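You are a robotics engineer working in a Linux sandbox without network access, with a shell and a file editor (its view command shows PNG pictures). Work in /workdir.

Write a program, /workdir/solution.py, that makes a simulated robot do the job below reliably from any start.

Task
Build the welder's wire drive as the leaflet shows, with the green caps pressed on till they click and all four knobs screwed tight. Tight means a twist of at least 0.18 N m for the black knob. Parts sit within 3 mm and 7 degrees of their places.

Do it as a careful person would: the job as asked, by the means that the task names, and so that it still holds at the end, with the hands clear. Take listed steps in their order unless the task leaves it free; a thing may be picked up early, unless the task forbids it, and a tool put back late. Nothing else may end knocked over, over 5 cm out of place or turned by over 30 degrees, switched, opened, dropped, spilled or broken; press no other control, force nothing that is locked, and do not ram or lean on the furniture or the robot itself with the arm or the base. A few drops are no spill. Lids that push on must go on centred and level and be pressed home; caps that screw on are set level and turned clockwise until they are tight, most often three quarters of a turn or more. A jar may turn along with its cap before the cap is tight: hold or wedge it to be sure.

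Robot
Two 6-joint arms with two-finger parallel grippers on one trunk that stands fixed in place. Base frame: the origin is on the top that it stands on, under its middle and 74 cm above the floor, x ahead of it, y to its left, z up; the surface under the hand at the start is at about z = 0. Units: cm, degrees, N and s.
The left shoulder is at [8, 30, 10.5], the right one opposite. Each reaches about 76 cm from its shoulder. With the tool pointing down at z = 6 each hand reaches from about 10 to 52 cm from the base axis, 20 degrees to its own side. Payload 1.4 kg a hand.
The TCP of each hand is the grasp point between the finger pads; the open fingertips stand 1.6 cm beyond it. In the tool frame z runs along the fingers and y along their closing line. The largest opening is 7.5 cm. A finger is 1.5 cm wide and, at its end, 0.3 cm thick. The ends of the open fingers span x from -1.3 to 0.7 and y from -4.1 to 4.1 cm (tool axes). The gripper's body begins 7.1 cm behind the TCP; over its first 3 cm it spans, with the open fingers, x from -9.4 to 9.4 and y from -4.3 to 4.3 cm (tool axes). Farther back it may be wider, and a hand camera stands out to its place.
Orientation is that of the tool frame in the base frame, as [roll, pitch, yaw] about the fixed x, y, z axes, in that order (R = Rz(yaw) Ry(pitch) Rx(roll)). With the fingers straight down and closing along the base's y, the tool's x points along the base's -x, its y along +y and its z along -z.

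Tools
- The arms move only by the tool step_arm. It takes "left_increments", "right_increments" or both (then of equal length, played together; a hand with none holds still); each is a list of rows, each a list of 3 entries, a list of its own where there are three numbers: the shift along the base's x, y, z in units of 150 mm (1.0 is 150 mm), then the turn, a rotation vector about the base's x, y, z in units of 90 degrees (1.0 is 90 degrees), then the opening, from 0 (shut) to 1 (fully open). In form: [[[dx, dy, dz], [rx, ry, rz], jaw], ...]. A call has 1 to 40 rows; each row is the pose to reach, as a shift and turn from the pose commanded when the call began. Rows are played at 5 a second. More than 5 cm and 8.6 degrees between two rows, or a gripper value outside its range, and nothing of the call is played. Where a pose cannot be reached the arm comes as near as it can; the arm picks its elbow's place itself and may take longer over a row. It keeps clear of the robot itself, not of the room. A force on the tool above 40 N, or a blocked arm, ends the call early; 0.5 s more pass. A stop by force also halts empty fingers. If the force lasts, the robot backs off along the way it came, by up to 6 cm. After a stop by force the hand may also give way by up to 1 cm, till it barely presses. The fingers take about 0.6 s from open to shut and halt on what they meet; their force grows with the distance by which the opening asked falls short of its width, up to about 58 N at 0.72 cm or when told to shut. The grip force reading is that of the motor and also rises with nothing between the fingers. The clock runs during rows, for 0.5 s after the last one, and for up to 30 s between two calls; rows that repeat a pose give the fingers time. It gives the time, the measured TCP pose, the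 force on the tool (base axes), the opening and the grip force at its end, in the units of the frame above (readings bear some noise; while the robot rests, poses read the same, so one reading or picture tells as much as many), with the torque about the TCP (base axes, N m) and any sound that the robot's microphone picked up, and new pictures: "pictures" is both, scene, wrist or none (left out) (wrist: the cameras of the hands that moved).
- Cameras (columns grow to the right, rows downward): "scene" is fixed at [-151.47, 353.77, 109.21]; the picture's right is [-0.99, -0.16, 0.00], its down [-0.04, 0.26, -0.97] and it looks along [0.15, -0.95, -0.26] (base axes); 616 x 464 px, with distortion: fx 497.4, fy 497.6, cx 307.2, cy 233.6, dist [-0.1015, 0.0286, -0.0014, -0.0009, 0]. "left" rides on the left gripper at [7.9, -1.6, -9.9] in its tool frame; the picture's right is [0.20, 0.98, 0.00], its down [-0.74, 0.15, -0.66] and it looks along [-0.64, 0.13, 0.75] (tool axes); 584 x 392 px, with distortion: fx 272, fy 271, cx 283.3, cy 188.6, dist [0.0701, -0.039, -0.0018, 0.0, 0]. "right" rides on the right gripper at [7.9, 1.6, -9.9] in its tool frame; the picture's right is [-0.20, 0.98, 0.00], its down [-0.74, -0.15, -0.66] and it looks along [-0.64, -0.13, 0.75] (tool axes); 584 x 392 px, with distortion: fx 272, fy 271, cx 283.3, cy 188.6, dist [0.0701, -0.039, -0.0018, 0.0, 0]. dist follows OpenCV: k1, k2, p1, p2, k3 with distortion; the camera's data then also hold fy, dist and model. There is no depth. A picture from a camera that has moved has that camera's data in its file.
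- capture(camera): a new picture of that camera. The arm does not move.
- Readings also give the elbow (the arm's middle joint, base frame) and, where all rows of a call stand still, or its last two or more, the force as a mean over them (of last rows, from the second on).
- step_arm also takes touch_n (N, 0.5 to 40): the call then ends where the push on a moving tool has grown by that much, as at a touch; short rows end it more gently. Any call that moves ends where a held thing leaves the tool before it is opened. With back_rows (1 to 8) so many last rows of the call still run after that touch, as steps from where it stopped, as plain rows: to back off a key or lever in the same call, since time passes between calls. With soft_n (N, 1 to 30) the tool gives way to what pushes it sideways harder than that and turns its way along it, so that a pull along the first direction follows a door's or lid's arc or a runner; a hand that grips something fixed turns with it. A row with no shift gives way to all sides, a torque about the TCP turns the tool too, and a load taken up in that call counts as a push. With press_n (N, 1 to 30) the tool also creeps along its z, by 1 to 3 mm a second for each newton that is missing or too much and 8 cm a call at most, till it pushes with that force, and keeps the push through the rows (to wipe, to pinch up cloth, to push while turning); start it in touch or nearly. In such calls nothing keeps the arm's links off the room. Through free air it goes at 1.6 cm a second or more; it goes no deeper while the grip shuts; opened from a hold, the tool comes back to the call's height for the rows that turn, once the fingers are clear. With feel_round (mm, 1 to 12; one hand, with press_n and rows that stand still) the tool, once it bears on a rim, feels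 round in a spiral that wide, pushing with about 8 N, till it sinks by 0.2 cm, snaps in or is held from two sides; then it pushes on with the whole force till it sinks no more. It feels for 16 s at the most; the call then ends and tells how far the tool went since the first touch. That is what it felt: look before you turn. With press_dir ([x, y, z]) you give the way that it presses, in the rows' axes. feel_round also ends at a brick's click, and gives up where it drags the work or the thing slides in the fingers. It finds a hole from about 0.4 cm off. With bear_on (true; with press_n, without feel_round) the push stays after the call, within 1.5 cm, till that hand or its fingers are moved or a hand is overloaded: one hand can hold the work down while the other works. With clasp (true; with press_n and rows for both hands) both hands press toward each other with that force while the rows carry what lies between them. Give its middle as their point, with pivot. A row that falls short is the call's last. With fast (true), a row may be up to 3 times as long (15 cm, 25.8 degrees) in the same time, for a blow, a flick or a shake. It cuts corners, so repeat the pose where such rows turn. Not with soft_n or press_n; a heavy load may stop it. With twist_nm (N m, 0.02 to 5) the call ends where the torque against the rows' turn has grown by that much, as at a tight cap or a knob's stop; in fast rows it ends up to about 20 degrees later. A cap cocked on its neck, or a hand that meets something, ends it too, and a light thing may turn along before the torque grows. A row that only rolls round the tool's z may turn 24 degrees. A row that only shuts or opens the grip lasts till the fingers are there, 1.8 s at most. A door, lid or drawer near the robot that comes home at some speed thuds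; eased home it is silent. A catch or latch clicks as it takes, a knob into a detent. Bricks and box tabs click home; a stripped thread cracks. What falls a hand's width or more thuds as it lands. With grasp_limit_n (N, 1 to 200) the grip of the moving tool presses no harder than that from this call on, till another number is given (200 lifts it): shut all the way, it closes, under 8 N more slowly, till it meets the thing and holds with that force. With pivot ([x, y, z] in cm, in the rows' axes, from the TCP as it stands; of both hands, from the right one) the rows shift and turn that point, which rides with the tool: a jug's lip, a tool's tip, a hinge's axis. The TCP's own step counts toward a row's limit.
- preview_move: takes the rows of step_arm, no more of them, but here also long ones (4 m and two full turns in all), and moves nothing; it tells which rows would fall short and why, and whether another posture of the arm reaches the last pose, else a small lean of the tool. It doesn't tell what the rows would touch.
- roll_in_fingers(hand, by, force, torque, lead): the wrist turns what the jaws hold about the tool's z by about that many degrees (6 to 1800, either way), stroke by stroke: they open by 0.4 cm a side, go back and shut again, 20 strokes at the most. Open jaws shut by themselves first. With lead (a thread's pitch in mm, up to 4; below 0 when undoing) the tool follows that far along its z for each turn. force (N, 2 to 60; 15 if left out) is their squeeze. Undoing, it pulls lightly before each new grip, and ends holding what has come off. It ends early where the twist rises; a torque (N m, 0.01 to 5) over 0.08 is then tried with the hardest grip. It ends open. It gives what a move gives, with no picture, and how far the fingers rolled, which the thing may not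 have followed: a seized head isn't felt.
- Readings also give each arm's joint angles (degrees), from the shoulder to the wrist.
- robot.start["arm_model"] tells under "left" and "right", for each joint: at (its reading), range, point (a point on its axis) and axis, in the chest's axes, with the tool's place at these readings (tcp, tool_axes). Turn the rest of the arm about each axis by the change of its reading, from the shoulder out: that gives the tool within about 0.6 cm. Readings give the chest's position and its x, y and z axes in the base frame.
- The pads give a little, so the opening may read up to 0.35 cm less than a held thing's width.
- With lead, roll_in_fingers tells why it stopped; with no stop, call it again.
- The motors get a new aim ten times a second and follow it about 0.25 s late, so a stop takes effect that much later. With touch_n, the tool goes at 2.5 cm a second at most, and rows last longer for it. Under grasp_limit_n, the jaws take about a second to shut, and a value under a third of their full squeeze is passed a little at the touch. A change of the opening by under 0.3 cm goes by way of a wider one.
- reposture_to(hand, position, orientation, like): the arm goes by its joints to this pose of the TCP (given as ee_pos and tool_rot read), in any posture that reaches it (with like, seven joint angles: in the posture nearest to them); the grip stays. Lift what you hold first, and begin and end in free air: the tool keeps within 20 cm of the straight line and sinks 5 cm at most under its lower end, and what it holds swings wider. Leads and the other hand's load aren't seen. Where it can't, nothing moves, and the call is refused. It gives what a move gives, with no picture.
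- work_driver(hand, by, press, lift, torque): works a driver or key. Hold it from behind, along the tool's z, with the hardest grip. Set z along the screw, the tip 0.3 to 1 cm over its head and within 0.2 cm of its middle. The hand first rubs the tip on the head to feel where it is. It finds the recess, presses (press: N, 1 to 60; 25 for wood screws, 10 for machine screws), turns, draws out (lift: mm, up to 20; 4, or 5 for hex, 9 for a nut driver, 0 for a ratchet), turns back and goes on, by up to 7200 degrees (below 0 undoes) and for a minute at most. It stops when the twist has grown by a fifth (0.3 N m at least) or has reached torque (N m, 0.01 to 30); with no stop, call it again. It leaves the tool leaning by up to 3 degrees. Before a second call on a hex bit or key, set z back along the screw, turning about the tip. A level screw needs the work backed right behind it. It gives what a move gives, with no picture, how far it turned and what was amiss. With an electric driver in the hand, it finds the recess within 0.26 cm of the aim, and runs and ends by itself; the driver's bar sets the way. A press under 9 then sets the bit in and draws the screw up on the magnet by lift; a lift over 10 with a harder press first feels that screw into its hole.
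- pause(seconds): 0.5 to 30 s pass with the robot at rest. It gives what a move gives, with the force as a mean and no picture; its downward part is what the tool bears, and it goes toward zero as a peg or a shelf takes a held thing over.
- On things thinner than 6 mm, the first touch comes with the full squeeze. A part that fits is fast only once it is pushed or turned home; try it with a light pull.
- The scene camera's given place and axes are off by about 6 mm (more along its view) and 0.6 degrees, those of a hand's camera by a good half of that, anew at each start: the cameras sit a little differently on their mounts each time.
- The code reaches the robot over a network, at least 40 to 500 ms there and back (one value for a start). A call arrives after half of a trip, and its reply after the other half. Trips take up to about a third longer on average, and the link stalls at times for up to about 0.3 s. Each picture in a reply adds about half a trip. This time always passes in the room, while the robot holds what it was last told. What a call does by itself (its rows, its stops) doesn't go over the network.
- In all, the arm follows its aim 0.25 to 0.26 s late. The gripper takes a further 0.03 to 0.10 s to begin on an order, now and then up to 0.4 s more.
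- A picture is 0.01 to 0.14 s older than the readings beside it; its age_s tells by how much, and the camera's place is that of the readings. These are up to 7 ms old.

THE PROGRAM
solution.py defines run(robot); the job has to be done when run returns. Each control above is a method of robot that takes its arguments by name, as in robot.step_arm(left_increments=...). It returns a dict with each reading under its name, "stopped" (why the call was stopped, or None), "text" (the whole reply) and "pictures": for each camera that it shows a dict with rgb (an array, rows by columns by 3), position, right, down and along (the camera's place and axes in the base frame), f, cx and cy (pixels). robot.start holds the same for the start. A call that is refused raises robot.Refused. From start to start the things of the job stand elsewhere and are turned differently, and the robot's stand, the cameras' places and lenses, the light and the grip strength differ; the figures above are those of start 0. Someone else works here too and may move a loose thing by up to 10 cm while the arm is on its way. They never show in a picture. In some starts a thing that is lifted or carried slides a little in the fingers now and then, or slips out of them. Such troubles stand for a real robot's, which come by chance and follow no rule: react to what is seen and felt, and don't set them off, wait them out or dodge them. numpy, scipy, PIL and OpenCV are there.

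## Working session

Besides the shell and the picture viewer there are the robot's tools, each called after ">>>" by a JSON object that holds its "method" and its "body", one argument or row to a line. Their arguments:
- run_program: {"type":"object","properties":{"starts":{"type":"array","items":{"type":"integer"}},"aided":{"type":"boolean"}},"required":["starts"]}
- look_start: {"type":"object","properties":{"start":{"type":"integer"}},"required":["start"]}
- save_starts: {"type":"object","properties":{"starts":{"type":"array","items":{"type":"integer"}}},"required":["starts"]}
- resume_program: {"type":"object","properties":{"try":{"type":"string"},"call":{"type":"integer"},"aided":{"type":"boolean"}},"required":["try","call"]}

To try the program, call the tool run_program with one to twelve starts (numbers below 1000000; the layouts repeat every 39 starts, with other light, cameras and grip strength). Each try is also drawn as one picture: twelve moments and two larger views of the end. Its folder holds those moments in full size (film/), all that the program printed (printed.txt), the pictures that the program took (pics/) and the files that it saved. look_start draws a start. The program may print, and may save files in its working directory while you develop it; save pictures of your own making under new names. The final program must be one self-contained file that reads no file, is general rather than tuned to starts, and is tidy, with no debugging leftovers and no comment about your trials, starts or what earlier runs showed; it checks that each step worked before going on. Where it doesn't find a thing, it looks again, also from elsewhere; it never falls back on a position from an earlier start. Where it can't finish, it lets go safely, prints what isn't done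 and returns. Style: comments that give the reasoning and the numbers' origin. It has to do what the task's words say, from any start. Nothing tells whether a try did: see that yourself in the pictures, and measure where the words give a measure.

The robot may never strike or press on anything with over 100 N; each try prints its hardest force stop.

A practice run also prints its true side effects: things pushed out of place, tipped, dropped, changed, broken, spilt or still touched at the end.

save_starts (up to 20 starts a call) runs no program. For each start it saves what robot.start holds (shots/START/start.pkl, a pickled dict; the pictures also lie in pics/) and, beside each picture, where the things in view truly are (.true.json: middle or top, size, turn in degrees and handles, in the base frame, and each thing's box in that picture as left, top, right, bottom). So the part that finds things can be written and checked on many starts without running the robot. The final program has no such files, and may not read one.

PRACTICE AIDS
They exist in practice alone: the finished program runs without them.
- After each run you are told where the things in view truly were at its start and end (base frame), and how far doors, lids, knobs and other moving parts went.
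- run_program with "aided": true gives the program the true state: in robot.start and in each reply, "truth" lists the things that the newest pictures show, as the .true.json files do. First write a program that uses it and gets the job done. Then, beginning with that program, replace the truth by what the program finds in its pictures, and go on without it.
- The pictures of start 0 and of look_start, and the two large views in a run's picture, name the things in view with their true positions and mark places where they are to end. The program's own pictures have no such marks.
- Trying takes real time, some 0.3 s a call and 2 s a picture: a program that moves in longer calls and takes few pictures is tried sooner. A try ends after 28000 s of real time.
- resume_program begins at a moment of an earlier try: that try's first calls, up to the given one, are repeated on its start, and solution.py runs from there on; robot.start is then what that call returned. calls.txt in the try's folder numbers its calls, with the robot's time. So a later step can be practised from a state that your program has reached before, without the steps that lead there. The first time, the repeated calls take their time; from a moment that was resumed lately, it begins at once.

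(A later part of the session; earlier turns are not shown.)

```bash
cd /workdir; cat > lst2.py <<'E'
import json,sys,glob,collections,os
by=collections.defaultdict(list)
for s in range(40):
    if not os.path.exists(f'shots/{s}'): continue
    seen={}
    for c in ['scene','left','right']:
        for t in json.load(open(f'shots/{s}/pics/000_{c}.true.json'))['things']:
            seen[(t['name'],tuple(t.get('centre',t.get('top'))))]=t
    for k,t in seen.items(): by[k[0]].append((s,t))
for n in sorted(by):
    print('==',n,by[n][0][1].get('size'))
    print('; '.join(f"{s}:{t['centre'][0]},{t['centre'][1]},{t['centre'][2]} y{t.get('yaw',0):.0f} t{t.get('tilt')}" for s,t in by[n]))
E
python3 lst2.py
```

```text
== black knob [2.7, 2.7, 1.8]
0:49.2,55.6,0.9 y-47 t0; 1:50.9,36.9,1.3 y-88 t90; 1:47.7,4.1,0.9 y-48 t0; 1:39.8,-18.8,1.8 y116 t0; 2:48.6,-26.2,0.9 y-103 t0; 3:47.5,13.0,1.8 y-42 t0; 3:48.4,-17.0,0.9 y-117 t0; 4:49.2,-29.6,0.9 y-178 t0; 4:23.0,-76.3,0.9 y-17 t0; 5:47.8,-29.6,0.9 y-177 t0; 5:47.0,-74.3,0.9 y-98 t0; 5:23.8,-58.2,1.8 y-177 t0; 6:44.8,-35.1,0.9 y-148 t0; 7:34.6,-36.1,1.8 y73 t0; 9:49.2,27.2,0.9 y-48 t0; 10:36.8,26.3,0.9 y62 t0; 11:52.2,-2.1,0.9 y-42 t0; 11:41.9,-61.5,1.8 y-52 t0; 12:46.4,6.8,0.9 y121 t0; 12:48.7,-36.4,0.9 y98 t0; 13:25.1,27.5,1.8 y-138 t0; 13:35.0,34.4,1.8 y123 t0; 14:38.3,-39.6,1.8 y1 t0; 15:35.8,-30.6,1.8 y-159 t0; 15:50.5,-32.1,1.4 y-94 t90; 16:58.8,12.4,0.9 y15 t0; 16:26.1,14.8,1.8 y6 t0; 17:32.1,36.0,0.9 y25 t0; 17:49.0,-13.1,0.9 y-171 t0; 17:48.5,-37.1,1.8 y-29 t0; 18:48.6,-27.6,0.9 y-82 t0; 19:35.3,-28.5,1.8 y178 t0; 19:48.6,-44.6,0.9 y42 t0; 20:48.4,-33.2,0.9 y-130 t0; 21:46.4,13.2,0.9 y-24 t0; 22:34.5,-40.9,1.8 y75 t0; 23:48.2,-37.0,0.9 y-169 t0; 23:47.0,-25.8,1.8 y174 t0; 23:47.8,-53.1,0.9 y-131 t0; 24:45.4,-55.1,0.9 y17 t0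; 25:42.6,-21.7,1.8 y8 t0; 25:35.5,-22.3,1.8 y-49 t0; 26:44.4,6.3,1.8 y-136 t0; 26:21.2,-45.5,1.8 y-12 t0; 27:48.6,8.2,0.9 y112 t0; 27:42.1,-7.2,1.3 y175 t90; 28:48.2,-17.3,0.9 y-41 t0; 29:37.8,-26.3,1.8 y-62 t0; 29:44.4,-4.3,0.9 y119 t0; 30:46.1,-63.2,1.8 y77 t0; 30:41.5,-50.9,1.8 y14 t0; 31:40.5,10.9,1.8 y28 t0; 31:44.9,-38.4,1.8 y178 t0; 31:52.0,-35.6,0.9 y-40 t0; 32:42.0,-30.9,0.9 y174 t0; 33:46.4,-67.0,1.8 y63 t0; 33:49.4,-51.5,1.2 y-158 t54; 34:41.6,8.0,1.8 y-151 t0; 34:42.2,17.9,1.8 y22 t0; 35:35.4,21.6,1.8 y170 t0; 35:54.6,-28.4,0.9 y160 t0; 36:51.8,34.1,0.9 y-120 t0; 37:36.8,-41.5,1.8 y45 t0; 38:47.9,-6.8,0.9 y123 t0; 38:36.6,-39.0,1.8 y147 t0; 39:49.2,55.6,0.9 y-47 t0; 39:36.0,-12.4,1.8 y-17 t0
== black pressure roller [3.0, 3.0, 1.2]
1:34.8,46.5,0.6 y143 t0; 3:52.1,-54.7,0.6 y34 t0; 4:45.2,-71.8,1.1 y177 t20; 6:54.1,-26.9,0.6 y49 t0; 7:35.6,21.7,1.5 y-161 t0; 7:29.1,-46.8,0.6 y-99 t0; 8:40.5,40.7,0.6 y135 t0; 13:7.8,15.5,0.6 y-68 t0; 13:33.0,-31.9,1.3 y-43 t33; 16:48.1,7.9,1.5 y105 t0; 16:39.5,-41.6,1.5 y11 t0; 17:35.5,-20.5,1.5 y172 t0; 19:52.4,-38.5,0.6 y-168 t0; 20:45.1,-10.7,1.5 y43 t0; 21:44.9,-31.3,1.2 y170 t28; 22:46.6,17.0,1.5 y29 t0; 22:48.9,-16.0,0.6 y-106 t0; 24:41.5,26.0,0.6 y-17 t0; 26:32.9,-34.4,1.5 y140 t0; 27:44.1,29.1,1.5 y141 t0; 28:44.3,-50.9,1.5 y178 t0; 29:55.1,-12.5,0.6 y-9 t0; 29:46.2,-62.4,1.5 y142 t0; 30:36.4,-58.4,1.5 y-163 t0; 31:49.4,-23.7,1.2 y74 t24; 32:20.0,-1.0,0.6 y125 t0; 32:22.3,-67.5,1.5 y100 t0; 35:37.0,-44.4,0.6 y-113 t0; 36:52.0,27.8,0.6 y69 t0; 37:46.4,7.2,1.5 y48 t0
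== blanket weight [4.0, 4.0, 4.6]
2:32.4,58.5,2.3 y-90 t0; 11:32.4,58.5,2.3 y-90 t0; 12:32.4,58.5,2.3 y-90 t0; 18:32.4,58.5,2.3 y-90 t0; 20:32.4,58.5,2.3 y-90 t0; 23:32.4,48.5,2.3 y-90 t0; 23:25.1,49.3,2.3 y-90 t0; 23:17.9,48.5,2.3 y-90 t0; 33:32.4,58.5,2.3 y-90 t0
== blue pressure arm [7.4, 2.2, 3.3]
0:8.9,44.4,1.7 y-110 t0; 0:44.6,-23.5,1.7 y12 t0; 1:29.1,43.0,2.2 y-85 t10; 2:47.9,-14.9,2.6 y-70 t0; 3:48.9,-8.7,1.7 y-94 t0; 3:43.6,-51.3,2.3 y-60 t11; 4:23.4,-51.1,2.6 y163 t0; 5:15.8,5.6,1.7 y130 t0; 5:46.6,-57.1,2.6 y148 t0; 6:52.3,28.6,1.7 y37 t0; 6:46.6,-16.2,2.6 y76 t0; 7:42.3,11.1,2.6 y-107 t0; 7:29.6,-39.4,2.6 y-77 t0; 8:18.1,39.2,1.7 y101 t0; 9:41.6,16.2,2.6 y34 t0; 9:43.4,-31.7,2.6 y-54 t0; 10:42.4,3.6,2.6 y-105 t0; 10:51.4,-36.1,1.0 y-83 t90; 11:47.6,-51.2,2.6 y-173 t0; 12:43.6,-14.6,2.6 y-4 t0; 12:46.0,-57.9,2.6 y-172 t0; 13:27.2,49.9,1.7 y-177 t0; 13:14.2,-25.1,1.7 y-102 t0; 14:30.7,23.9,2.1 y-117 t8; 15:43.1,-40.6,2.6 y9 t0; 16:17.4,9.0,2.1 y-161 t8; 16:31.7,-40.5,2.6 y155 t0; 17:49.2,8.6,1.7 y55 t0; 17:44.2,-22.6,2.6 y-59 t0; 18:28.4,-18.1,2.6 y-167 t0; 18:44.5,-51.9,2.6 y-117 t0; 19:15.0,29.8,1.7 y96 t0; 20:48.1,-26.4,1.7 y135 t0; 20:39.1,-53.2,2.6 y23 t0; 21:50.9,32.1,2.1 y119 t12; 21:32.3,-20.4,2.6 y-174 t0; 22:50.5,35.9,1.7 y-41 t0; 22:44.4,-44.9,1.7 y14 t0; 23:58.5,-72.1,1.7 y-123 t0; 24:37.3,8.1,2.6 y-5 t0; 25:47.5,31.6,2.6 y176 t0; 25:24.4,-34.6,1.7 y14 t0; 26:44.0,-42.8,2.6 y167 t0; 27:25.8,46.8,1.7 y-1 t0; 27:51.1,-21.2,1.7 y63 t0; 28:24.5,3.1,2.6 y110 t0; 28:37.1,-45.4,2.6 y57 t0; 29:37.1,-19.1,2.6 y-131 t0; 29:10.1,-73.7,1.7 y162 t0; 30:11.7,-64.7,1.7 y73 t0; 31:41.3,-22.9,2.6 y46 t0; 32:39.5,-21.9,2.6 y15 t0; 32:34.6,-63.8,2.6 y-89 t0; 33:32.2,-0.6,2.6 y-176 t0; 33:22.9,-51.1,2.6 y118 t0; 34:46.7,-38.4,2.6 y22 t0; 35:44.4,21.5,2.6 y-18 t0; 36:43.8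,12.9,2.6 y1 t0; 36:42.9,-30.0,2.6 y28 t0; 37:43.9,-25.3,1.0 y0 t90; 38:38.3,18.2,2.6 y-2 t0; 38:43.6,-41.8,2.6 y-129 t0; 39:8.9,44.4,1.7 y-110 t0; 39:44.6,-23.5,1.7 y12 t0
== brass pinion [3.9, 3.9, 2.4]
0:29.0,51.7,1.9 y-30 t24; 1:46.4,10.3,1.2 y179 t0; 2:48.1,-5.9,2.1 y-36 t0; 3:17.6,7.2,1.2 y58 t0; 4:47.5,2.0,1.8 y95 t21; 5:33.1,-1.5,2.1 y-83 t0; 6:57.0,43.4,1.2 y26 t0; 7:39.8,30.5,2.1 y-13 t0; 8:37.2,32.1,2.1 y116 t0; 10:47.5,21.8,1.9 y-101 t24; 11:24.1,-4.6,2.1 y87 t0; 12:17.5,4.0,1.2 y-33 t0; 13:46.3,45.3,1.2 y71 t0; 14:13.2,8.4,1.2 y34 t0; 16:24.1,24.7,1.2 y-53 t0; 17:49.1,29.7,1.9 y42 t27; 18:48.0,-1.6,2.1 y-78 t0; 19:49.1,25.4,1.9 y148 t26; 20:41.8,6.0,1.2 y-87 t0; 22:33.2,22.4,2.1 y-116 t0; 24:52.1,11.2,1.2 y-62 t0; 25:38.4,39.3,2.1 y-81 t0; 28:59.1,13.9,1.2 y-77 t0; 29:11.2,-14.9,1.2 y-174 t0; 32:31.6,0.8,1.2 y113 t0; 34:41.8,24.5,1.2 y4 t0; 35:49.8,29.6,1.7 y38 t18; 36:47.1,2.6,1.2 y-78 t0; 37:39.3,14.7,2.1 y134 t0; 39:29.0,51.7,1.9 y-30 t24
== contact tip box [7.0, 4.5, 2.8]
0:53.5,70.0,1.4 y-90 t0; 2:53.5,20.0,1.4 y-90 t0; 3:53.5,40.0,1.4 y-90 t0; 4:53.5,20.0,1.4 y-90 t0; 5:53.5,20.0,1.4 y-90 t0; 7:53.5,50.0,1.4 y-90 t0; 8:53.5,55.0,1.4 y-90 t0; 9:53.5,40.0,1.4 y-90 t0; 10:53.5,40.0,1.4 y-90 t0; 11:53.5,20.0,1.4 y-90 t0; 12:53.5,20.0,1.4 y-90 t0; 14:53.5,40.0,1.4 y-90 t0; 15:53.5,40.0,1.4 y-90 t0; 17:53.5,50.0,1.4 y-90 t0; 18:53.5,20.0,1.4 y-90 t0; 19:53.5,50.0,1.4 y-90 t0; 20:53.5,20.0,1.4 y-90 t0; 21:53.5,60.0,1.4 y-90 t0; 22:53.5,50.0,1.4 y-90 t0; 23:53.5,10.0,1.4 y-90 t0; 24:53.5,40.0,1.4 y-90 t0; 25:53.5,60.0,1.4 y-90 t0; 26:53.5,40.0,1.4 y-90 t0; 27:53.5,60.0,1.4 y-90 t0; 28:53.5,40.0,1.4 y-90 t0; 30:53.5,20.0,1.4 y-90 t0; 31:53.5,50.0,1.4 y-90 t0; 33:53.5,20.0,1.4 y-90 t0; 34:53.5,40.0,1.4 y-90 t0; 35:53.5,50.0,1.4 y-90 t0; 36:53.5,50.0,1.4 y-90 t0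; 37:53.5,40.0,1.4 y-90 t0; 38:53.5,40.0,1.4 y-90 t0; 39:53.5,70.0,1.4 y-90 t0
== drive parts board [22.0, 28.0, 0.9]
0:34.5,40.0,0.5 y-90 t0; 0:33.8,-9.3,0.5 y-91 t0; 2:34.5,-10.0,0.5 y-90 t0; 3:34.1,-39.3,0.5 y-85 t0; 3:34.5,10.0,0.5 y-90 t0; 4:34.6,-60.0,0.5 y-87 t0; 5:34.5,-60.0,0.5 y-90 t0; 6:34.5,30.0,0.5 y-90 t0; 6:34.5,-20.0,0.5 y-90 t0; 7:34.1,-29.1,0.5 y-89 t0; 7:34.5,20.0,0.5 y-90 t0; 8:34.5,25.0,0.5 y-90 t0; 8:34.5,-25.0,0.5 y-90 t0; 9:34.5,-40.0,0.5 y-90 t0; 9:34.5,10.0,0.5 y-90 t0; 10:34.5,-40.0,0.5 y-90 t0; 10:34.5,10.0,0.5 y-90 t0; 11:34.5,-10.0,0.5 y-90 t0; 11:34.5,-60.0,0.5 y-90 t0; 12:34.5,-10.0,0.5 y-90 t0; 14:34.5,-40.0,0.5 y-90 t0; 14:34.5,10.0,0.5 y-90 t0; 15:34.5,-40.0,0.5 y-90 t0; 15:34.5,10.0,0.5 y-90 t0; 17:35.1,-30.5,0.5 y-94 t0; 17:34.5,20.0,0.5 y-90 t0; 18:34.5,-10.0,0.5 y-90 t0; 18:34.5,-60.0,0.5 y-90 t0; 19:34.5,-30.0,0.5 y-90 t0; 19:34.5,20.0,0.5 y-90 t0; 20:34.4,-9.6,0.5 y-87 t0; 20:34.5,-60.0,0.5 y-90 t0; 21:34.5,30.0,0.5 y-90 t0; 21:36.3,-19.4,0.5 y-92 t0; 22:34.5,-30.0,0.5 y-90 t0; 22:34.5,20.0,0.5 y-90 t0; 23:34.5,-20.0,0.5 y-90 t0; 24:34.5,-40.0,0.5 y-90 t0; 24:34.5,10.0,0.5 y-90 t0; 25:34.5,30.0,0.5 y-90 t0; 25:34.5,-20.0,0.5 y-90 t0; 26:34.5,-40.0,0.5 y-90 t0; 26:34.5,10.0,0.5 y-90 t0; 27:34.5,30.0,0.5 y-90 t0; 27:34.5,-20.0,0.5 y-90 t0; 28:34.5,-40.0,0.5 y-90 t0; 28:34.5,10.0,0.5 y-90 t0; 30:34.5,-60.0,0.5 y-90 t0; 31:34.5,-30.0,0.5 y-90 t0; 31:34.5,20.0,0.5 y-90 t0; 33:34.5,-60.0,0.5 y-90 t0; 34:34.5,-40.0,0.5 y-90 t0; 34:34.5,10.0,0.5 y-90 t0; 35:34.5,-30.0,0.5 y-90 t0; 35:34.5,20.0,0.5 y-90 t0; 36:34.5,-30.0,0.5 y-90 t0; 36:34.5,20.0,0.5 y-90 t0; 37:34.5,-40.0,0.5 y-90 t0; 37:34.5,10.0,0.5 y-90 t0; 38:34.3,-39.8,0.5 y-92 t0; 38:34.5,10.0,0.5 y-90 t0; 39:34.5,40.0,0.5 y-90 t0; 39:33.8,-9.3,0.5 y-91 t0
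== drive roller box [5.5, 5.0, 3.2]
9:69.5,40.0,1.6 y-90 t0; 11:69.5,20.0,1.6 y-90 t0; 14:69.5,40.0,1.6 y-90 t0; 15:69.5,40.0,1.6 y-90 t0; 18:69.5,20.0,1.6 y-90 t0; 20:69.5,20.0,1.6 y-90 t0; 33:69.5,20.0,1.6 y-90 t0; 37:69.5,40.0,1.6 y-90 t0; 38:69.5,40.0,1.6 y-90 t0
== fixture plate [30.0, 18.0, 11.9]
0:33.5,15.0,-27.0 y-90 t0
== gas nozzle box [9.0, 3.5, 3.5]
2:61.5,20.0,1.8 y-90 t0; 3:61.5,40.0,1.8 y-90 t0; 4:61.5,20.0,1.8 y-90 t0; 9:61.5,40.0,1.8 y-90 t0; 10:61.5,40.0,1.8 y-90 t0; 11:61.5,20.0,1.8 y-90 t0; 12:61.5,20.0,1.8 y-90 t0; 14:61.5,40.0,1.8 y-90 t0; 15:61.5,40.0,1.8 y-90 t0; 18:61.5,20.0,1.8 y-90 t0; 20:61.5,20.0,1.8 y-90 t0; 23:61.5,10.0,1.8 y-90 t0; 24:61.5,40.0,1.8 y-90 t0; 25:61.5,60.0,1.8 y-90 t0; 26:61.5,40.0,1.8 y-90 t0; 28:61.5,40.0,1.8 y-90 t0; 30:61.5,20.0,1.8 y-90 t0; 33:61.5,20.0,1.8 y-90 t0; 34:61.5,40.0,1.8 y-90 t0; 37:61.5,40.0,1.8 y-90 t0; 38:61.5,40.0,1.8 y-90 t0
== green axle cap [1.6, 1.6, 1.4]
1:39.6,21.5,1.6 y-122 t0; 1:32.6,-30.9,1.6 y165 t0; 3:30.9,-41.2,1.6 y117 t0; 4:45.4,-67.0,1.6 y173 t0; 5:31.1,-46.2,0.7 y-174 t180; 6:46.3,-28.3,1.6 y-90 t0; 8:47.6,14.1,1.6 y14 t0; 8:46.2,-6.6,0.7 y97 t0; 10:37.9,-39.7,1.6 y75 t0; 14:46.0,-10.9,0.7 y-146 t0; 15:51.6,26.5,0.7 y178 t0; 16:38.9,13.0,1.6 y176 t0; 17:45.3,35.8,0.7 y165 t0; 19:46.1,-8.7,0.7 y129 t0; 20:51.9,-60.5,0.7 y-135 t0; 22:37.2,14.4,1.6 y-32 t0; 24:36.4,23.6,0.7 y28 t0; 24:35.5,-53.9,0.7 y63 t0; 25:52.4,36.3,0.7 y26 t0; 26:31.0,-49.6,1.6 y-135 t0; 27:54.2,30.9,0.7 y-94 t0; 29:18.4,-22.5,0.7 y64 t0; 30:11.5,-39.8,0.7 y28 t0; 31:44.7,32.4,0.7 y-79 t0; 32:32.9,-11.8,1.6 y-42 t0; 33:35.1,-57.7,1.6 y-112 t0; 35:41.0,-31.4,1.6 y84 t0; 36:45.3,37.2,0.7 y-77 t0; 38:41.5,25.1,0.7 y123 t0
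== grooved steel roller [3.7, 3.7, 1.2]
1:43.7,46.7,0.6 y-70 t0; 1:32.8,-23.7,1.5 y18 t0; 2:49.2,6.4,0.6 y134 t0; 2:51.7,-71.3,0.6 y163 t0; 3:28.3,26.2,0.6 y-109 t0; 4:31.1,-64.0,1.5 y-145 t0; 5:22.6,-75.2,0.6 y120 t0; 6:34.0,46.6,0.6 y93 t0; 6:38.6,-22.5,1.5 y101 t0; 7:31.0,37.4,0.6 y-123 t0; 7:19.7,-30.7,1.3 y148 t25; 8:39.3,15.0,1.5 y39 t0; 8:47.2,-15.1,1.5 y-89 t0; 9:40.6,-46.9,1.5 y97 t0; 10:31.6,-48.9,1.5 y-93 t0; 11:38.4,-14.6,1.5 y119 t0; 13:47.6,17.5,1.1 y20 t16; 13:57.5,-20.2,0.6 y-117 t0; 16:25.4,1.5,1.5 y-17 t0; 16:21.0,-50.3,1.4 y-124 t28; 19:32.5,-21.3,1.5 y-73 t0; 20:37.3,-16.1,1.5 y21 t0; 21:33.8,-33.0,0.6 y173 t0; 22:40.4,26.2,1.5 y117 t0; 24:45.7,14.6,1.5 y-91 t0; 26:52.2,18.0,0.6 y100 t0; 26:34.1,-42.3,1.5 y-116 t0; 28:42.5,27.1,0.6 y-102 t0; 28:29.0,-35.3,1.5 y-179 t0; 29:19.3,-9.5,1.1 y-79 t18; 29:39.0,-76.6,1.5 y-13 t0; 30:51.7,-66.4,0.6 y31 t0; 31:39.2,36.9,0.6 y-168 t0; 31:47.3,-11.6,0.6 y71 t0; 32:6.4,-47.6,0.6 y155 t0; 32:42.8,-46.4,0.6 y-177 t0; 33:42.4,6.9,0.6 y-154 t0; 33:27.5,-69.5,1.5 y157 t0; 34:47.1,7.9,1.5 y-7 t0; 34:35.8,-54.2,0.6 y-147 t0; 35:32.6,-29.2,1.5 y-21 t0; 36:38.3,19.7,1.5 y126 t0; 36:56.4,-35.2,0.6 y68 t0; 37:43.0,25.3,0.6 y-56 t0; 38:48.4,26.9,0.6 y125 t0
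== leaflet [42.0, 19.3, 26.5]
0:62.9,9.6,13.3 y-91 t0; 2:62.5,-35.0,13.3 y-90 t0; 9:61.8,-16.0,13.3 y-87 t0; 10:62.5,-15.0,13.3 y-90 t0; 11:62.5,-35.0,13.3 y-90 t0; 12:62.5,-35.0,13.3 y-90 t0; 14:62.0,-14.3,13.3 y-93 t0; 15:62.5,-15.0,13.3 y-90 t0; 18:62.5,-35.0,13.3 y-90 t0; 20:62.5,-35.0,13.3 y-90 t0; 21:62.5,5.0,13.3 y-90 t0; 23:61.6,-43.1,13.3 y-89 t0; 24:60.6,-15.0,13.3 y-90 t0; 25:62.7,6.9,13.3 y-92 t0; 27:62.5,5.0,13.3 y-90 t0; 34:62.9,-13.0,13.3 y-90 t0; 37:61.9,-11.4,13.3 y-90 t0; 38:62.5,-15.0,13.3 y-90 t0; 39:62.9,9.6,13.3 y-91 t0
== orange middle guide [3.0, 1.2, 2.7]
3:46.8,-22.0,1.4 y-37 t0; 4:46.1,-61.9,2.3 y-174 t0; 5:21.9,-50.9,2.3 y-113 t0; 6:47.4,3.1,1.4 y-117 t0; 7:49.4,-23.6,0.6 y94 t90; 8:41.9,-37.4,0.6 y179 t90; 9:39.8,-53.6,1.4 y77 t0; 10:30.6,-40.5,2.3 y45 t0; 12:48.2,-53.2,2.3 y-84 t0; 13:46.3,-3.1,1.4 y94 t0; 15:45.6,-36.1,2.3 y-138 t0; 16:46.9,-15.4,1.4 y12 t0; 21:36.9,-27.5,2.3 y178 t0; 24:47.3,-14.8,1.4 y138 t0; 26:36.2,-52.9,0.6 y3 t90; 27:45.0,-30.9,2.3 y-102 t0; 29:32.5,-78.3,2.3 y-95 t0; 30:35.6,-54.0,2.3 y-162 t0; 31:51.6,-30.1,1.4 y-91 t0; 32:45.6,-80.0,1.4 y-143 t0; 34:32.7,-46.0,2.3 y-116 t0; 36:47.4,-6.1,1.4 y-109 t0; 38:47.8,-14.9,1.4 y-111 t0
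== orange spatter blanket None
2:24.5,38.9,2.3 y0 tNone; 4:24.5,38.9,2.3 y0 tNone; 9:24.5,58.9,2.3 y0 tNone; 11:24.5,38.9,2.3 y0 tNone; 12:24.5,38.9,2.3 y0 tNone; 14:24.5,58.9,2.3 y0 tNone; 15:24.5,58.9,2.3 y0 tNone; 18:24.5,38.9,2.3 y0 tNone; 20:24.5,38.9,2.3 y0 tNone; 23:24.5,28.9,2.3 y0 tNone; 30:24.5,38.9,2.3 y0 tNone; 33:24.5,38.9,2.3 y0 tNone; 37:24.5,58.9,2.3 y0 tNone
== red blanket tray [26.0, 26.0, 3.0]
11:58.0,55.0,1.5 y-90 t0; 18:58.0,55.0,1.5 y-90 t0; 23:58.0,45.0,1.5 y-90 t0
== red tape gun [30.7, 12.5, 5.8]
0:50.9,-35.0,2.9 y0 t0; 6:50.9,-45.0,2.9 y0 t0; 8:50.9,-50.0,2.9 y0 t0; 15:50.9,-65.0,2.9 y0 t0; 21:50.9,-45.0,2.9 y0 t0; 22:50.9,-55.0,2.9 y0 t0; 25:50.9,-45.0,2.9 y0 t0; 27:50.9,-45.0,2.9 y0 t0; 35:50.9,-55.0,2.9 y0 t0; 39:50.9,-35.0,2.9 y0 t0
== red tensioner [1.6, 5.6, 2.0]
1:32.7,28.9,1.9 y-5 t0; 1:44.4,-34.8,1.0 y113 t0; 3:41.4,12.0,1.9 y159 t0; 5:49.8,-67.3,1.4 y-55 t24; 6:16.3,40.0,1.0 y-36 t0; 7:21.8,36.4,1.0 y103 t0; 7:42.1,-45.2,1.0 y108 t0; 9:46.0,-5.5,1.0 y-14 t0; 9:52.0,-45.5,1.0 y-21 t0; 10:42.1,-52.2,1.3 y-104 t46; 11:23.4,4.8,1.0 y-5 t0; 12:49.7,-8.5,1.2 y112 t5; 13:25.3,21.3,1.9 y5 t0; 13:39.3,-30.9,1.9 y-138 t0; 14:43.7,7.8,1.9 y146 t0; 16:36.8,7.9,1.9 y39 t0; 16:51.4,-49.2,1.3 y-81 t19; 17:40.8,36.9,1.0 y-20 t0; 17:45.3,-41.5,1.9 y105 t0; 18:42.5,-16.6,1.9 y-145 t0; 19:42.7,36.9,1.0 y-159 t0; 19:47.0,-21.5,1.9 y-23 t0; 21:47.4,19.3,1.9 y-48 t0; 22:16.6,30.4,1.0 y-156 t0; 23:32.0,-26.7,1.9 y69 t0; 24:43.7,-36.0,1.9 y-21 t0; 25:39.0,27.8,1.9 y174 t0; 25:35.1,-34.3,1.0 y70 t0; 27:46.1,-13.6,1.9 y83 t0; 28:52.2,-46.1,1.0 y-96 t0; 29:50.7,-27.9,0.8 y-114 t90; 29:38.4,-71.3,1.9 y73 t0; 30:13.2,-56.4,1.0 y-74 t0; 31:50.7,33.9,1.0 y50 t0; 31:38.9,-40.6,1.9 y-55 t0; 32:45.8,1.8,1.0 y-142 t0; 32:45.8,-58.5,0.8 y-120 t90; 35:47.8,6.5,1.0 y106 t0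; 38:37.5,11.9,1.9 y-179 t0; 38:37.2,-52.5,1.1 y50 t4
== weight rack [6.4, 23.6, 1.7]
23:21.5,57.5,0.9 y-90 t0
== white drive gear [4.7, 4.7, 1.2]
1:17.1,44.1,0.6 y146 t0; 1:30.3,19.7,1.5 y-81 t0; 2:17.4,-11.5,0.6 y-53 t0; 2:17.1,-28.2,0.6 y-51 t0; 3:19.5,15.5,1.2 y-58 t16; 4:28.9,-8.7,1.5 y82 t0; 4:29.6,-74.9,0.6 y146 t0; 5:41.4,-19.5,1.5 y-179 t0; 5:17.5,-28.4,0.6 y167 t0; 6:32.3,25.1,1.5 y-127 t0; 7:37.6,-30.4,1.5 y83 t0; 8:28.6,18.9,1.5 y-164 t0; 8:51.7,-39.2,0.6 y-8 t0; 10:48.2,-25.3,0.6 y40 t0; 12:37.6,-4.1,1.5 y71 t0; 13:46.5,27.8,1.5 y-118 t0; 13:22.2,-16.5,1.5 y-27 t0; 14:48.4,27.3,0.6 y-19 t0; 14:12.9,-18.5,0.6 y-171 t0; 15:38.8,24.7,0.6 y-42 t0; 16:18.0,-15.5,0.6 y-83 t0; 16:34.6,-30.8,1.5 y-8 t0; 17:36.8,21.6,1.5 y156 t0; 17:39.0,-33.4,1.5 y-134 t0; 18:35.8,-9.0,1.5 y76 t0; 19:35.9,34.0,0.6 y98 t0; 19:28.3,-42.4,1.2 y-92 t14; 21:30.8,38.0,1.5 y-37 t0; 21:19.3,7.2,0.6 y-173 t0; 22:37.3,35.1,0.6 y-82 t0; 26:24.0,26.6,0.6 y117 t0; 26:22.9,-52.9,1.1 y63 t12; 27:36.9,33.6,1.5 y-76 t0; 28:12.7,-1.5,0.6 y-32 t0; 28:30.0,-54.5,0.6 y-159 t0; 29:17.9,-51.1,0.6 y-66 t0; 30:24.6,-12.8,1.5 y151 t0; 30:38.1,-72.2,1.2 y175 t15; 32:11.5,-15.6,0.6 y-128 t0; 32:32.4,-55.5,1.5 y-45 t0; 33:18.6,-24.4,0.6 y69 t0; 34:18.4,10.9,1.1 y167 t12; 34:38.7,-41.8,1.5 y-168 t0; 35:31.7,35.6,0.6 y-58 t0; 35:30.2,-36.8,1.5 y-171 t0; 36:29.1,36.7,0.6 y97 t0; 36:33.2,-31.3,1.5 y-25 t0; 37:23.4,25.8,0.6 y4 t0; 37:34.1,-32.1,1.5 y55 t0
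== wire drive body [21.0, 19.5, 9.8]
0:33.5,15.0,4.9 y-90 t0; 2:33.5,-35.0,4.9 y-90 t0; 3:33.5,-15.0,4.9 y-90 t0; 4:33.5,-35.0,4.9 y-90 t0; 6:33.5,5.0,4.9 y-90 t0; 7:33.5,-5.0,4.9 y-90 t0; 8:33.5,0.0,4.9 y-90 t0; 9:33.5,-15.0,4.9 y-90 t0; 10:33.5,-15.0,4.9 y-90 t0; 11:33.5,-35.0,4.9 y-90 t0; 12:33.5,-35.0,4.9 y-90 t0; 14:33.5,-15.0,4.9 y-90 t0; 15:33.5,-15.0,4.9 y-90 t0; 18:33.5,-35.0,4.9 y-90 t0; 19:33.5,-5.0,4.9 y-90 t0; 20:33.5,-35.0,4.9 y-90 t0; 21:33.5,5.0,4.9 y-90 t0; 22:33.5,-5.0,4.9 y-90 t0; 23:33.5,-45.0,4.9 y-90 t0; 24:33.5,-15.0,4.9 y-90 t0; 25:33.5,5.0,4.9 y-90 t0; 26:33.5,-15.0,4.9 y-90 t0; 27:33.5,5.0,4.9 y-90 t0; 31:33.5,-5.0,4.9 y-90 t0; 33:33.5,-35.0,4.9 y-90 t0; 34:33.5,-15.0,4.9 y-90 t0; 35:33.5,-5.0,4.9 y-90 t0; 36:33.5,-5.0,4.9 y-90 t0; 37:33.5,-15.0,4.9 y-90 t0; 38:33.5,-15.0,4.9 y-90 t0; 39:33.5,15.0,4.9 y-90 t0
== yellow wire guide [4.0, 1.2, 2.7]
0:40.8,56.1,1.4 y104 t0; 1:50.7,29.9,0.6 y87 t90; 1:51.6,-33.5,1.4 y177 t0; 2:39.7,-12.3,2.3 y-14 t0; 2:48.6,-46.4,0.6 y-19 t90; 4:38.6,-73.6,1.4 y-129 t0; 5:18.8,-41.3,1.4 y29 t0; 5:21.7,-65.0,2.3 y-135 t0; 6:39.0,34.3,2.3 y118 t0; 8:30.7,39.9,1.4 y169 t0; 9:51.9,12.1,1.4 y-52 t0; 10:46.8,-14.5,1.4 y-63 t0; 12:45.1,-21.1,2.3 y-135 t0; 13:15.9,27.4,1.4 y-132 t0; 13:16.9,-1.6,1.4 y-72 t0; 14:53.0,19.0,1.4 y-128 t0; 15:54.2,15.3,1.4 y68 t0; 16:16.4,-6.2,1.4 y23 t0; 17:48.0,-6.0,1.4 y95 t0; 19:44.6,11.2,2.3 y116 t0; 21:40.2,20.3,2.3 y88 t0; 22:53.4,-37.3,1.4 y139 t0; 24:41.2,-42.8,2.3 y-72 t0; 25:46.2,43.0,0.6 y2 t90; 26:51.4,-52.1,1.4 y-130 t0; 27:50.6,22.1,0.6 y68 t90; 28:35.1,24.3,0.6 y144 t90; 28:31.6,-28.0,1.4 y-176 t0; 29:36.8,-4.3,1.4 y-153 t0; 29:41.9,-61.0,2.3 y72 t0; 30:51.0,-1.5,0.6 y76 t90; 30:19.1,-40.4,1.4 y-25 t0; 31:38.1,28.4,2.3 y81 t0; 32:28.1,-8.0,2.3 y127 t0; 32:16.1,-72.6,2.3 y-25 t0; 33:47.6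,-30.9,1.4 y-113 t0; 34:34.8,16.5,2.3 y162 t0; 35:46.8,-10.6,1.4 y-99 t0; 36:45.5,-20.1,2.3 y-32 t0; 37:47.6,-4.3,1.4 y177 t0; 39:40.8,56.1,1.4 y104 t0
```

```bash
cd /workdir; cat > base0.py <<'E'
import numpy as np, cv2, pickle, time
from scipy.spatial.transform import Rotation as Rot
DOWN=np.array([[-1.,0,0],[0,1,0],[0,0,-1]])
def rz(a): return Rot.from_euler('z',a,degrees=True).as_matrix()
def ry(a): return Rot.from_euler('y',a,degrees=True).as_matrix()
def rx(a): return Rot.from_euler('x',a,degrees=True).as_matrix()
class Bot:
    def __init__(s,robot):
        s.r=robot; s.last=robot.start; s.jaw={'left':1.,'right':1.}; s.log=[]
    def pose(s,h):
        return np.array(s.last[h+'_ee_pos']),Rot.from_euler('xyz',s.last[h+'_tool_rot'],degrees=True).as_matrix()
    def move(s,h,p,R,jaw=None,**kw):
        p0,R0=s.pose(h); d=np.array(p)-p0; w=Rot.from_matrix(R@R0.T).as_rotvec(degrees=True)
        if jaw is not None: s.jaw[h]=jaw
        n=int(max(np.linalg.norm(d)/3,np.linalg.norm(w)/8))+1
        rows=[[list(d*k/n/15),list(w*k/n/90),s.jaw[h]] for k in range(1,n+1)]
        s.last=s.r.step_arm(**{h+'_increments':rows},**kw)
        print(h,np.round(p,1),s.last[h+'_ee_pos'],s.last[h+'_tool_rot'],s.last[h+'_joint angles'],s.last[h+'_wrist_force'],s.last['stopped'])
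    def shot(s,h):
        o=s.r.capture(camera=h); s.log.append((h,s.last,o)); return o
E
cat base0.py > solution.py; cat >> solution.py <<'E'
def run(robot):
    import os,sys
    print(os.getcwd(), sys.version, [a for a in dir(robot) if not a.startswith('_')])
    b=Bot(robot); h='right'
    b.move(h,[38,-35,22],DOWN)
    o=b.shot(h); print({k:v for k,v in o.items() if k!='pictures'})
    b.move(h,[42,-35,24],ry(-45)@DOWN); b.shot(h)
    for z,x in ((24,56),(13,50)):
        for y in (-49,-36,-23):
            b.move(h,[x,y,z],ry(-45)@rz(8)@DOWN); b.shot(h)
    b.move(h,[38,-35,22],DOWN)
    for p in ([36,-37,18],[32,-37,14],[38,-42,14],[38,-31,14]):
        b.move(h,p,DOWN); b.shot(h)
    b.move(h,[33,-36,18],ry(25)@DOWN); b.shot(h)
    b.move(h,[33,-58,18],ry(25)@DOWN); b.shot(h)
    b.move(h,[33,-12,18],ry(25)@DOWN); b.shot(h)
    print(b.last['text'])
    pickle.dump(b.log,open('log.pkl','wb'))
E
```

```text
(no output)
```

>>> {"method": "run_program", "body": {
  "starts": [2],
  "aided": true
}}

```text
start 2: the program ran to its end; ended at 25 s after 31 calls; force stops 0; side effects: none; picture: runs/004_start2/film.png
truly, at the start (base frame, cm): white drive gear middle [17.4, -11.5, 0.6], turned -53.0 degrees; grooved steel roller middle [49.2, 6.4, 0.6], turned 134.0 degrees; blue pressure arm middle [47.9, -14.9, 2.6], turned -70.0 degrees; yellow wire guide middle [39.7, -12.3, 2.3], turned -14.0 degrees; white drive gear middle [17.1, -28.2, 0.6], turned -51.0 degrees; grooved steel roller middle [51.7, -71.3, 0.6], turned 163.0 degrees; yellow wire guide middle [48.6, -46.4, 0.6], turned -19.0 degrees; brass pinion middle [48.1, -5.9, 2.1], turned -36.0 degrees; black knob middle [48.6, -26.2, 0.9], turned -103.0 degrees; wire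 drive body middle [33.5, -35.0, 4.9], turned -90.0 degrees; contact tip box middle [53.5, 20.0, 1.4], turned -90.0 degrees; orange spatter blanket middle [24.5, 38.9, 2.3], its own corners [[22.6, 40.0, 0.1], [19.7, 25.6, 2.7], [24.0, 37.9, 6.7], [31.9, 54.5, 0.6]], 24% lying open; leaflet middle [62.5, -35.0, 13.3], turned -90.0 degrees; drive parts board middle [34.5, -10.0, 0.5], turned -90.0 degrees; gas nozzle box middle [61.5, 20.0, 1.8], turned -90.0 degrees; blanket weight middle [32.4, 58.5, 2.3], turned -90.0 degrees
truly, at the end (base frame, cm): white drive gear middle [17.4, -11.5, 0.6], turned -53.0 degrees; grooved steel roller middle [49.2, 6.4, 0.6], turned 134.0 degrees; blue pressure arm middle [47.9, -14.9, 2.6], turned -70.0 degrees; yellow wire guide middle [39.7, -12.3, 2.3], turned -14.0 degrees; white drive gear middle [17.1, -28.2, 0.6], turned -51.0 degrees; grooved steel roller middle [51.7, -71.3, 0.6], turned 163.0 degrees; yellow wire guide middle [48.6, -46.4, 0.6], turned -19.0 degrees; brass pinion middle [48.1, -5.9, 2.1], turned -36.0 degrees; black knob middle [48.6, -26.2, 0.9], turned -103.0 degrees; wire drive body middle [33.5, -35.0, 4.9], turned -90.0 degrees; contact tip box middle [53.5, 20.0, 1.4], turned -90.0 degrees; orange spatter blanket middle [24.5, 38.9, 2.3], its own corners [[22.6, 40.0, 0.1], [19.7, 25.6, 2.7], [24.0, 37.9, 6.7], [31.9, 54.5, 0.6]], 24% lying open; gas nozzle box middle [61.5, 20.0, 1.8], turned -90.0 degrees; leaflet middle [62.5, -35.0, 13.3], turned -90.0 degrees; drive parts board middle [34.5, -10.0, 0.5], turned -90.0 degrees; blanket weight middle [32.4, 58.5, 2.3], turned -90.0 degrees
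8, 0.0, 55.4, 54.7, 84.0, -13.6] [3.0, -1.0, 2.4] None
right [ 56 -23  24] [56.06, -23.05, 24.56] [-171.5, 45.2, -168.5] [10.5, 26.0, 0.0, 53.8, 55.0, 97.8, -0.7] [-2.3, -1.2, -2.1] None
right [ 50 -49  13] [49.97, -48.9, 12.96] [-171.7, 44.3, -168.8] [-27.2, 16.9, 0.0, 92.4, 29.0, 71.6, -27.9] [-0.1, 0.9, 0.3] None
right [ 50 -36  13] [50.08, -36.06, 12.61] [-172.6, 43.8, -169.1] [-8.8, 8.5, 0.0, 103.7, 23.8, 83.6, -14.2] [2.6, -1.6, 0.9] None
right [ 50 -23  13] [49.82, -23.07, 13.33] [-171.9, 45.0, -168.3] [12.0, 7.7, 0.0, 103.6, 23.7, 98.3, 0.2] [-2.5, -0.8, -0.6] None
right [ 38 -35  22] [40.65, -32.34, 19.97] [-179.0, 10.1, -178.6] [-3.2, 20.7, 0.0, 61.6, 87.5, 90.2, -4.6] [2.5, -0.8, 1.4] None
right [ 36 -37  18] [39.99, -33.04, 19.25] [-179.2, 8.0, -178.8] [-4.4, 20.7, 0.0, 63.5, 87.8, 90.0, -5.6] [1.8, -0.4, 1.0] None
right [ 32 -37  14] [31.91, -37.05, 14.12] [179.7, -0.1, -179.8] [-13.2, 8.7, 0.0, 91.5, 79.9, 89.8, -13.4] [3.7, -0.3, 2.1] None
right [ 38 -42  14] [37.93, -42.02, 13.99] [-179.8, 0.8, -179.9] [-18.3, 24.5, 0.0, 71.1, 83.6, 89.9, -18.4] [-4.5, 1.6, -2.6] None
right [ 38 -31  14] [37.83, -30.99, 13.95] [179.6, -0.8, -179.8] [-1.7, 21.1, 0.0, 76.2, 83.4, 89.6, -1.9] [-4.5, -1.1, -1.4] None
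right [ 33 -36  18] [37.12, -31.58, 14.52] [179.8, -3.5, 180.0] [-2.6, 22.3, 0.0, 73.9, 87.4, 89.9, -2.6] [-2.1, 1.8, -2.1] None
right [ 33 -58  18] [37.14, -32.13, 14.54] [179.7, -3.4, 179.8] [-3.5, 22.3, 0.0, 73.9, 87.3, 89.9, -3.3] [-0.9, 0.2, 0.5] None
right [ 33 -12  18] [37.02, -31.86, 14.57] [179.9, -3.7, 179.7] [-3.0, 22.3, 0.0, 73.9, 87.5, 90.1, -2.7] [-0.4, -0.2, 1.2] None
time: 24.6
left_ee_pos: [40.03, 29.61, 10.15]
left_tool_rot: [-179.6, -0.5, -180.0]
left_wrist_force: [-1.1, -0.3, 0.2]
left_torque: [0.01, -0.02, 0.0]
left_width: 7.51
left_finger_force: 0.0
left_joint angles: [0.4, 25.6, 0.0, 78.6, 76.3, 89.6, 0.4]
left_elbow: [19.41, 29.9, 34.3]
right_ee_pos: [37.02, -31.86, 14.57]
right_tool_rot: [179.9, -3.7, 179.7]
right_wrist_force: [-0.4, -0.2, 1.2]
right_torque: [-0.01, -0.03, 0.01]
right_width: 7.51
right_finger_force: 0.0
right_joint angles: [-3.0, 22.3, 0.0, 73.9, 87.5, 90.1, -2.7]
right_elbow: [18.01, -30.6, 34.88]
right hand out of reach, approached as far as the arm can: row 1 (row 1: joint 4 at its end (1 is at the shoulder); short by 2.5 cm and 3.0 degrees)
right joints allow a turn about the tool's z of: [120.0, -120.0]
chest position: [0.02, 0.02, 10.51]
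chest axes: [[1.0, 0.0, 0.0], [0.0, 1.0, 0.0], [0.0, 0.0, 1.0]]
```

```bash
cd /workdir; ls -R runs/004_start2 | head -80; head -c 6000 runs/004_start2/printed.txt; cat runs/004_start2/calls.txt | head
```

```text
runs/004_start2:
calls.txt
film
film.png
log.pkl
pics
printed.txt
solution.py

runs/004_start2/film:
00_0s.png
01_0s.png
02_5s.png
03_5s.png
04_11s.png
05_11s.png
06_17s.png
07_17s.png
08_22s.png
09_22s.png
10_25s.png
11_25s.png

runs/004_start2/pics:
000_left.json
000_left.png
000_right.json
000_right.png
000_scene.json
000_scene.png
002_right.json
002_right.png
004_right.json
004_right.png
007_right.json
007_right.png
009_right.json
009_right.png
011_right.json
011_right.png
014_right.json
014_right.png
016_right.json
016_right.png
018_right.json
018_right.png
022_right.json
022_right.png
024_right.json
024_right.png
026_right.json
026_right.png
029_right.json
029_right.png
031_right.json
031_right.png
033_right.json
033_right.png
035_right.json
035_right.png
/workdir/runs/004_start2 3.13.15 (main, Aug  5 2026, 12:25:43) [GCC 15.3.0] ['Refused', 'start']
right [ 38 -35  22] [39.31, -31.31, 14.76] [179.6, -1.0, 179.9] [-2.2, 25.4, 0.0, 68.3, 87.3, 89.7, -2.1] [-0.3, 0.6, -1.6] None
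{'stopped': None, 'text': 'taken', 'taken': '', 'truth': [{'name': 'white drive gear', 'centre': [17.4, -11.5, 0.6], 'size': [4.7, 4.7, 1.2], 'yaw': -53.0, 'tilt': 0, 'foot_top_z': [0.0, 1.2]}, {'name': 'grooved steel roller', 'centre': [49.2, 6.4, 0.6], 'size': [3.7, 3.7, 1.2], 'yaw': 134.0, 'tilt': 0, 'foot_top_z': [0.0, 1.2]}, {'name': 'blue pressure arm', 'centre': [47.9, -14.9, 2.6], 'size': [7.4, 2.2, 3.3], 'yaw': -70.0, 'tilt': 0, 'foot_top_z': [0.9, 4.2]}, {'name': 'yellow wire guide', 'centre': [39.7, -12.3, 2.3], 'size': [4.0, 1.2, 2.7], 'yaw': -14.0, 'tilt': 0, 'foot_top_z': [0.9, 3.6]}, {'name': 'white drive gear', 'centre': [17.1, -28.2, 0.6], 'size': [4.7, 4.7, 1.2], 'yaw': -51.0, 'tilt': 0, 'foot_top_z': [0.0, 1.2]}, {'name': 'grooved steel roller', 'centre': [51.7, -71.3, 0.6], 'size': [3.7, 3.7, 1.2], 'yaw': 163.0, 'tilt': 0, 'foot_top_z': [0.0, 1.2]}, {'name': 'yellow wire guide', 'centre': [48.6, -46.4, 0.6], 'size': [4.0, 1.2, 2.7], 'yaw': -19.0, 'tilt': 90, 'foot_top_z': [0.0, 1.2]}, {'name': 'brass pinion', 'centre': [48.1, -5.9, 2.1], 'size': [3.9, 3.9, 2.4], 'yaw': -36.0, 'tilt': 0, 'foot_top_z': [0.9, 3.3]}, {'name': 'black knob', 'centre': [48.6, -26.2, 0.9], 'size': [2.7, 2.7, 1.8], 'yaw': -103.0, 'tilt': 0, 'foot_top_z': [0.0, 1.8]}, {'name': 'wire drive body', 'centre': [33.5, -35.0, 4.9], 'size': [21.0, 19.5, 9.8], 'yaw': -90.0, 'tilt': 0, 'foot_top_z': [0.0, 9.9]}, {'name': 'contact tip box', 'centre': [53.5, 20.0, 1.4], 'size': [7.0, 4.5, 2.8], 'yaw': -90.0, 'tilt': 0, 'foot_top_z': [0.0, 2.8]}, {'name': 'orange spatter blanket', 'centre': [24.5, 38.9, 2.3], 'corners': [[15.9, 39.2, 1.6], [19.7, 25.6, 2.7], [38.1, 43.9, 1.4], [31.9, 54.5, 0.6]], 'top_z': 7.5, 'own_corners': [[22.6, 40.0, 0.1], [19.7, 25.6, 2.7], [24.0, 37.9, 6.7], [31.9, 54.5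, 0.6]], 'lies_open': 0.24}, {'name': 'leaflet', 'centre': [62.5, -35.0, 13.3], 'size': [42.0, 19.3, 26.5], 'yaw': -90.0, 'tilt': 0, 'foot_top_z': [0.0, 26.5]}, {'name': 'gas nozzle box', 'centre': [61.5, 20.0, 1.8], 'size': [9.0, 3.5, 3.5], 'yaw': -90.0, 'tilt': 0, 'foot_top_z': [0.0, 3.5]}, {'name': 'drive parts board', 'centre': [34.5, -10.0, 0.5], 'size': [22.0, 28.0, 0.9], 'yaw': -90.0, 'tilt': 0, 'foot_top_z': [0.0, 0.9]}, {'name': 'blanket weight', 'centre': [32.4, 58.5, 2.3], 'size': [4.0, 4.0, 4.6], 'yaw': -90.0, 'tilt': 0, 'foot_top_z': [0.0, 4.6]}]}
right [ 42 -35  24] [41.94, -35.16, 24.33] [-179.7, 45.2, 180.0] [-10.5, -7.6, 0.0, 93.4, 49.5, 82.9, -7.5] [3.5, 0.9, 3.0] None
right [ 56 -49  24] [55.87, -48.9, 23.98] [-171.8, 44.5, -168.7] [-23.8, 38.6, 0.0, 33.9, 64.9, 73.6, -25.4] [-8.1, 4.4, -5.3] None
right [ 56 -36  24] [56.07, -36.08, 23.71] [-172.9, 44.0, -168.8] [-7.7, 25.8, 0.0, 55.4, 54.7, 84.0, -13.6] [3.0, -1.0, 2.4] None
right [ 56 -23  24] [56.06, -23.05, 24.56] [-171.5, 45.2, -168.5] [10.5, 26.0, 0.0, 53.8, 55.0, 97.8, -0.7] [-2.3, -1.2, -2.1] None
right [ 50 -49  13] [49.97, -48.9, 12.96] [-171.7, 44.3, -168.8] [-27.2, 16.9, 0.0, 92.4, 29.0, 71.6, -27.9] [-0.1, 0.9, 0.3] None
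right [ 50 -36  13] [50.08, -36.06, 12.61] [-172.6, 43.8, -169.1] [-8.8, 8.5, 0.0, 103.7, 23.8, 83.6, -14.2] [2.6, -1.6, 0.9] None
right [ 50 -23  13] [49.82, -23.07, 13.33] [-171.9, 45.0, -168.3] [12.0, 7.7, 0.0, 103.6, 23.7, 98.3, 0.2] [-2.5, -0.8, -0.6] None
right [ 38 -35  22] [40.65, -32.34, 19.97] [-179.0, 10.1, -178.6] [-3.2, 20.7, 0.0, 61.6, 87.5, 90.2, -4.6] [2.5, -0.8, 1.4] None
right [ 36 -37  18] [39.99, -33.04, 19.25] [-179.2, 8.0, -178.8] [-4.4, 20.7, 0.0, 63.5, 87.8, 90.0, -5.6] [1.8, -0.4, 1.0] None
right [ 32 -37  14] [31.91, -37.05, 14.12] [179.7, -0.1, -179.8] [-13.2, 8.7, 0.0, 91.5, 79.9, 89.8, -13.4] [3.7, -0.3, 2.1] None
right [ 38 -42  14] [37.93, -42.02, 13.99] [-179.8, 0.8, -179.9] [-18.3, 24.5, 0.0, 71.1, 83.6, 89.9, -18.4] [-4.5, 1.6, -2.6] None
right [ 38 -31  14] [37.83, -30.99, 13.95] [179.6, -0.8, -179.8] [-1.7, 21.1, 0.0, 76.2, 83.4, 89.6, -1.9] [-4.5, -1.1, -1.4] None
right [ 33 -36  18] [37.12, -31.58, 14.52] [179.8, -3.5, 180.0] [-2.6, 22.3, 0.0, 73.9, 87.4, 89.9, -2.6] [-2.1, 1.8, -2.1] None
right [ 33 -58  18] [37.14, -32.13, 14.54] [179.7, -3.4, 179.8] [-3.5, 22.3, 0.0, 73.9, 87.3, 89.9, -3.3] [-0.9, 0.2, 0.5] None
right [ 33 -12  18] [37.02, -31.86, 14.57] [179.9, -3.7, 179.7] [-3.0, 22.3, 0.0, 73.9, 87.5, 90.1, -2.7] [-0.4, -0.2, 1.2] None
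time: 24.6
left_ee_pos: [40.03, 29.61, 10.15]
left_tool_rot: [-179.6, -0.5, -180.0]
left_wrist_force: [-1.1, -0.3, 0.2]
left_torque: [0.01, -0.02, 0.0]
left_width: 7.51
left_finger_force: 0.0
left_joint angles: [0.4, 25.6, 0.0, 78.6, 76.3, 89.6, 0.4]
left_elbow: [19.41, 29.9, 34.3]
right_ee_pos: [37.02, -31.86, 14.57]
right_tool_rot: [179.9, -3.7, 179.7]
right_wrist_force: [-0.4, -0.2, 1.2]
right_torque: [-0.01, -0.03, 0.01]
right_width: 7.51
right_finger_force: 0.0
right_joint angles: [-3.0, 22.3, 0.0, 73.9, 87.5, 90.1, -2.7]
right_elbow: [18.01, -30.6, 34.88]
right hand out of reach, approached as far as the arm can: row 1 (row 1: joint 4 at its end (1 is at the shoulder); short by 2.5 cm and 3.0 degrees)
right joints allow a turn about the tool's z of: [120.0, -120.0]
chest position: [0.02, 0.02, 10.51]
chest axes: [[1.0, 0.0, 0.0], [0.0, 1.0, 0.0], [0.0, 0.0, 1.0]]
1 1.0 s step_arm
2 1.1 s capture
3 2.9 s step_arm
4 3.0 s capture
5 5.0 s step_arm
6 5.1 s capture
7 6.8 s step_arm
8 6.9 s capture
9 8.5 s step_arm
10 8.6 s capture
```

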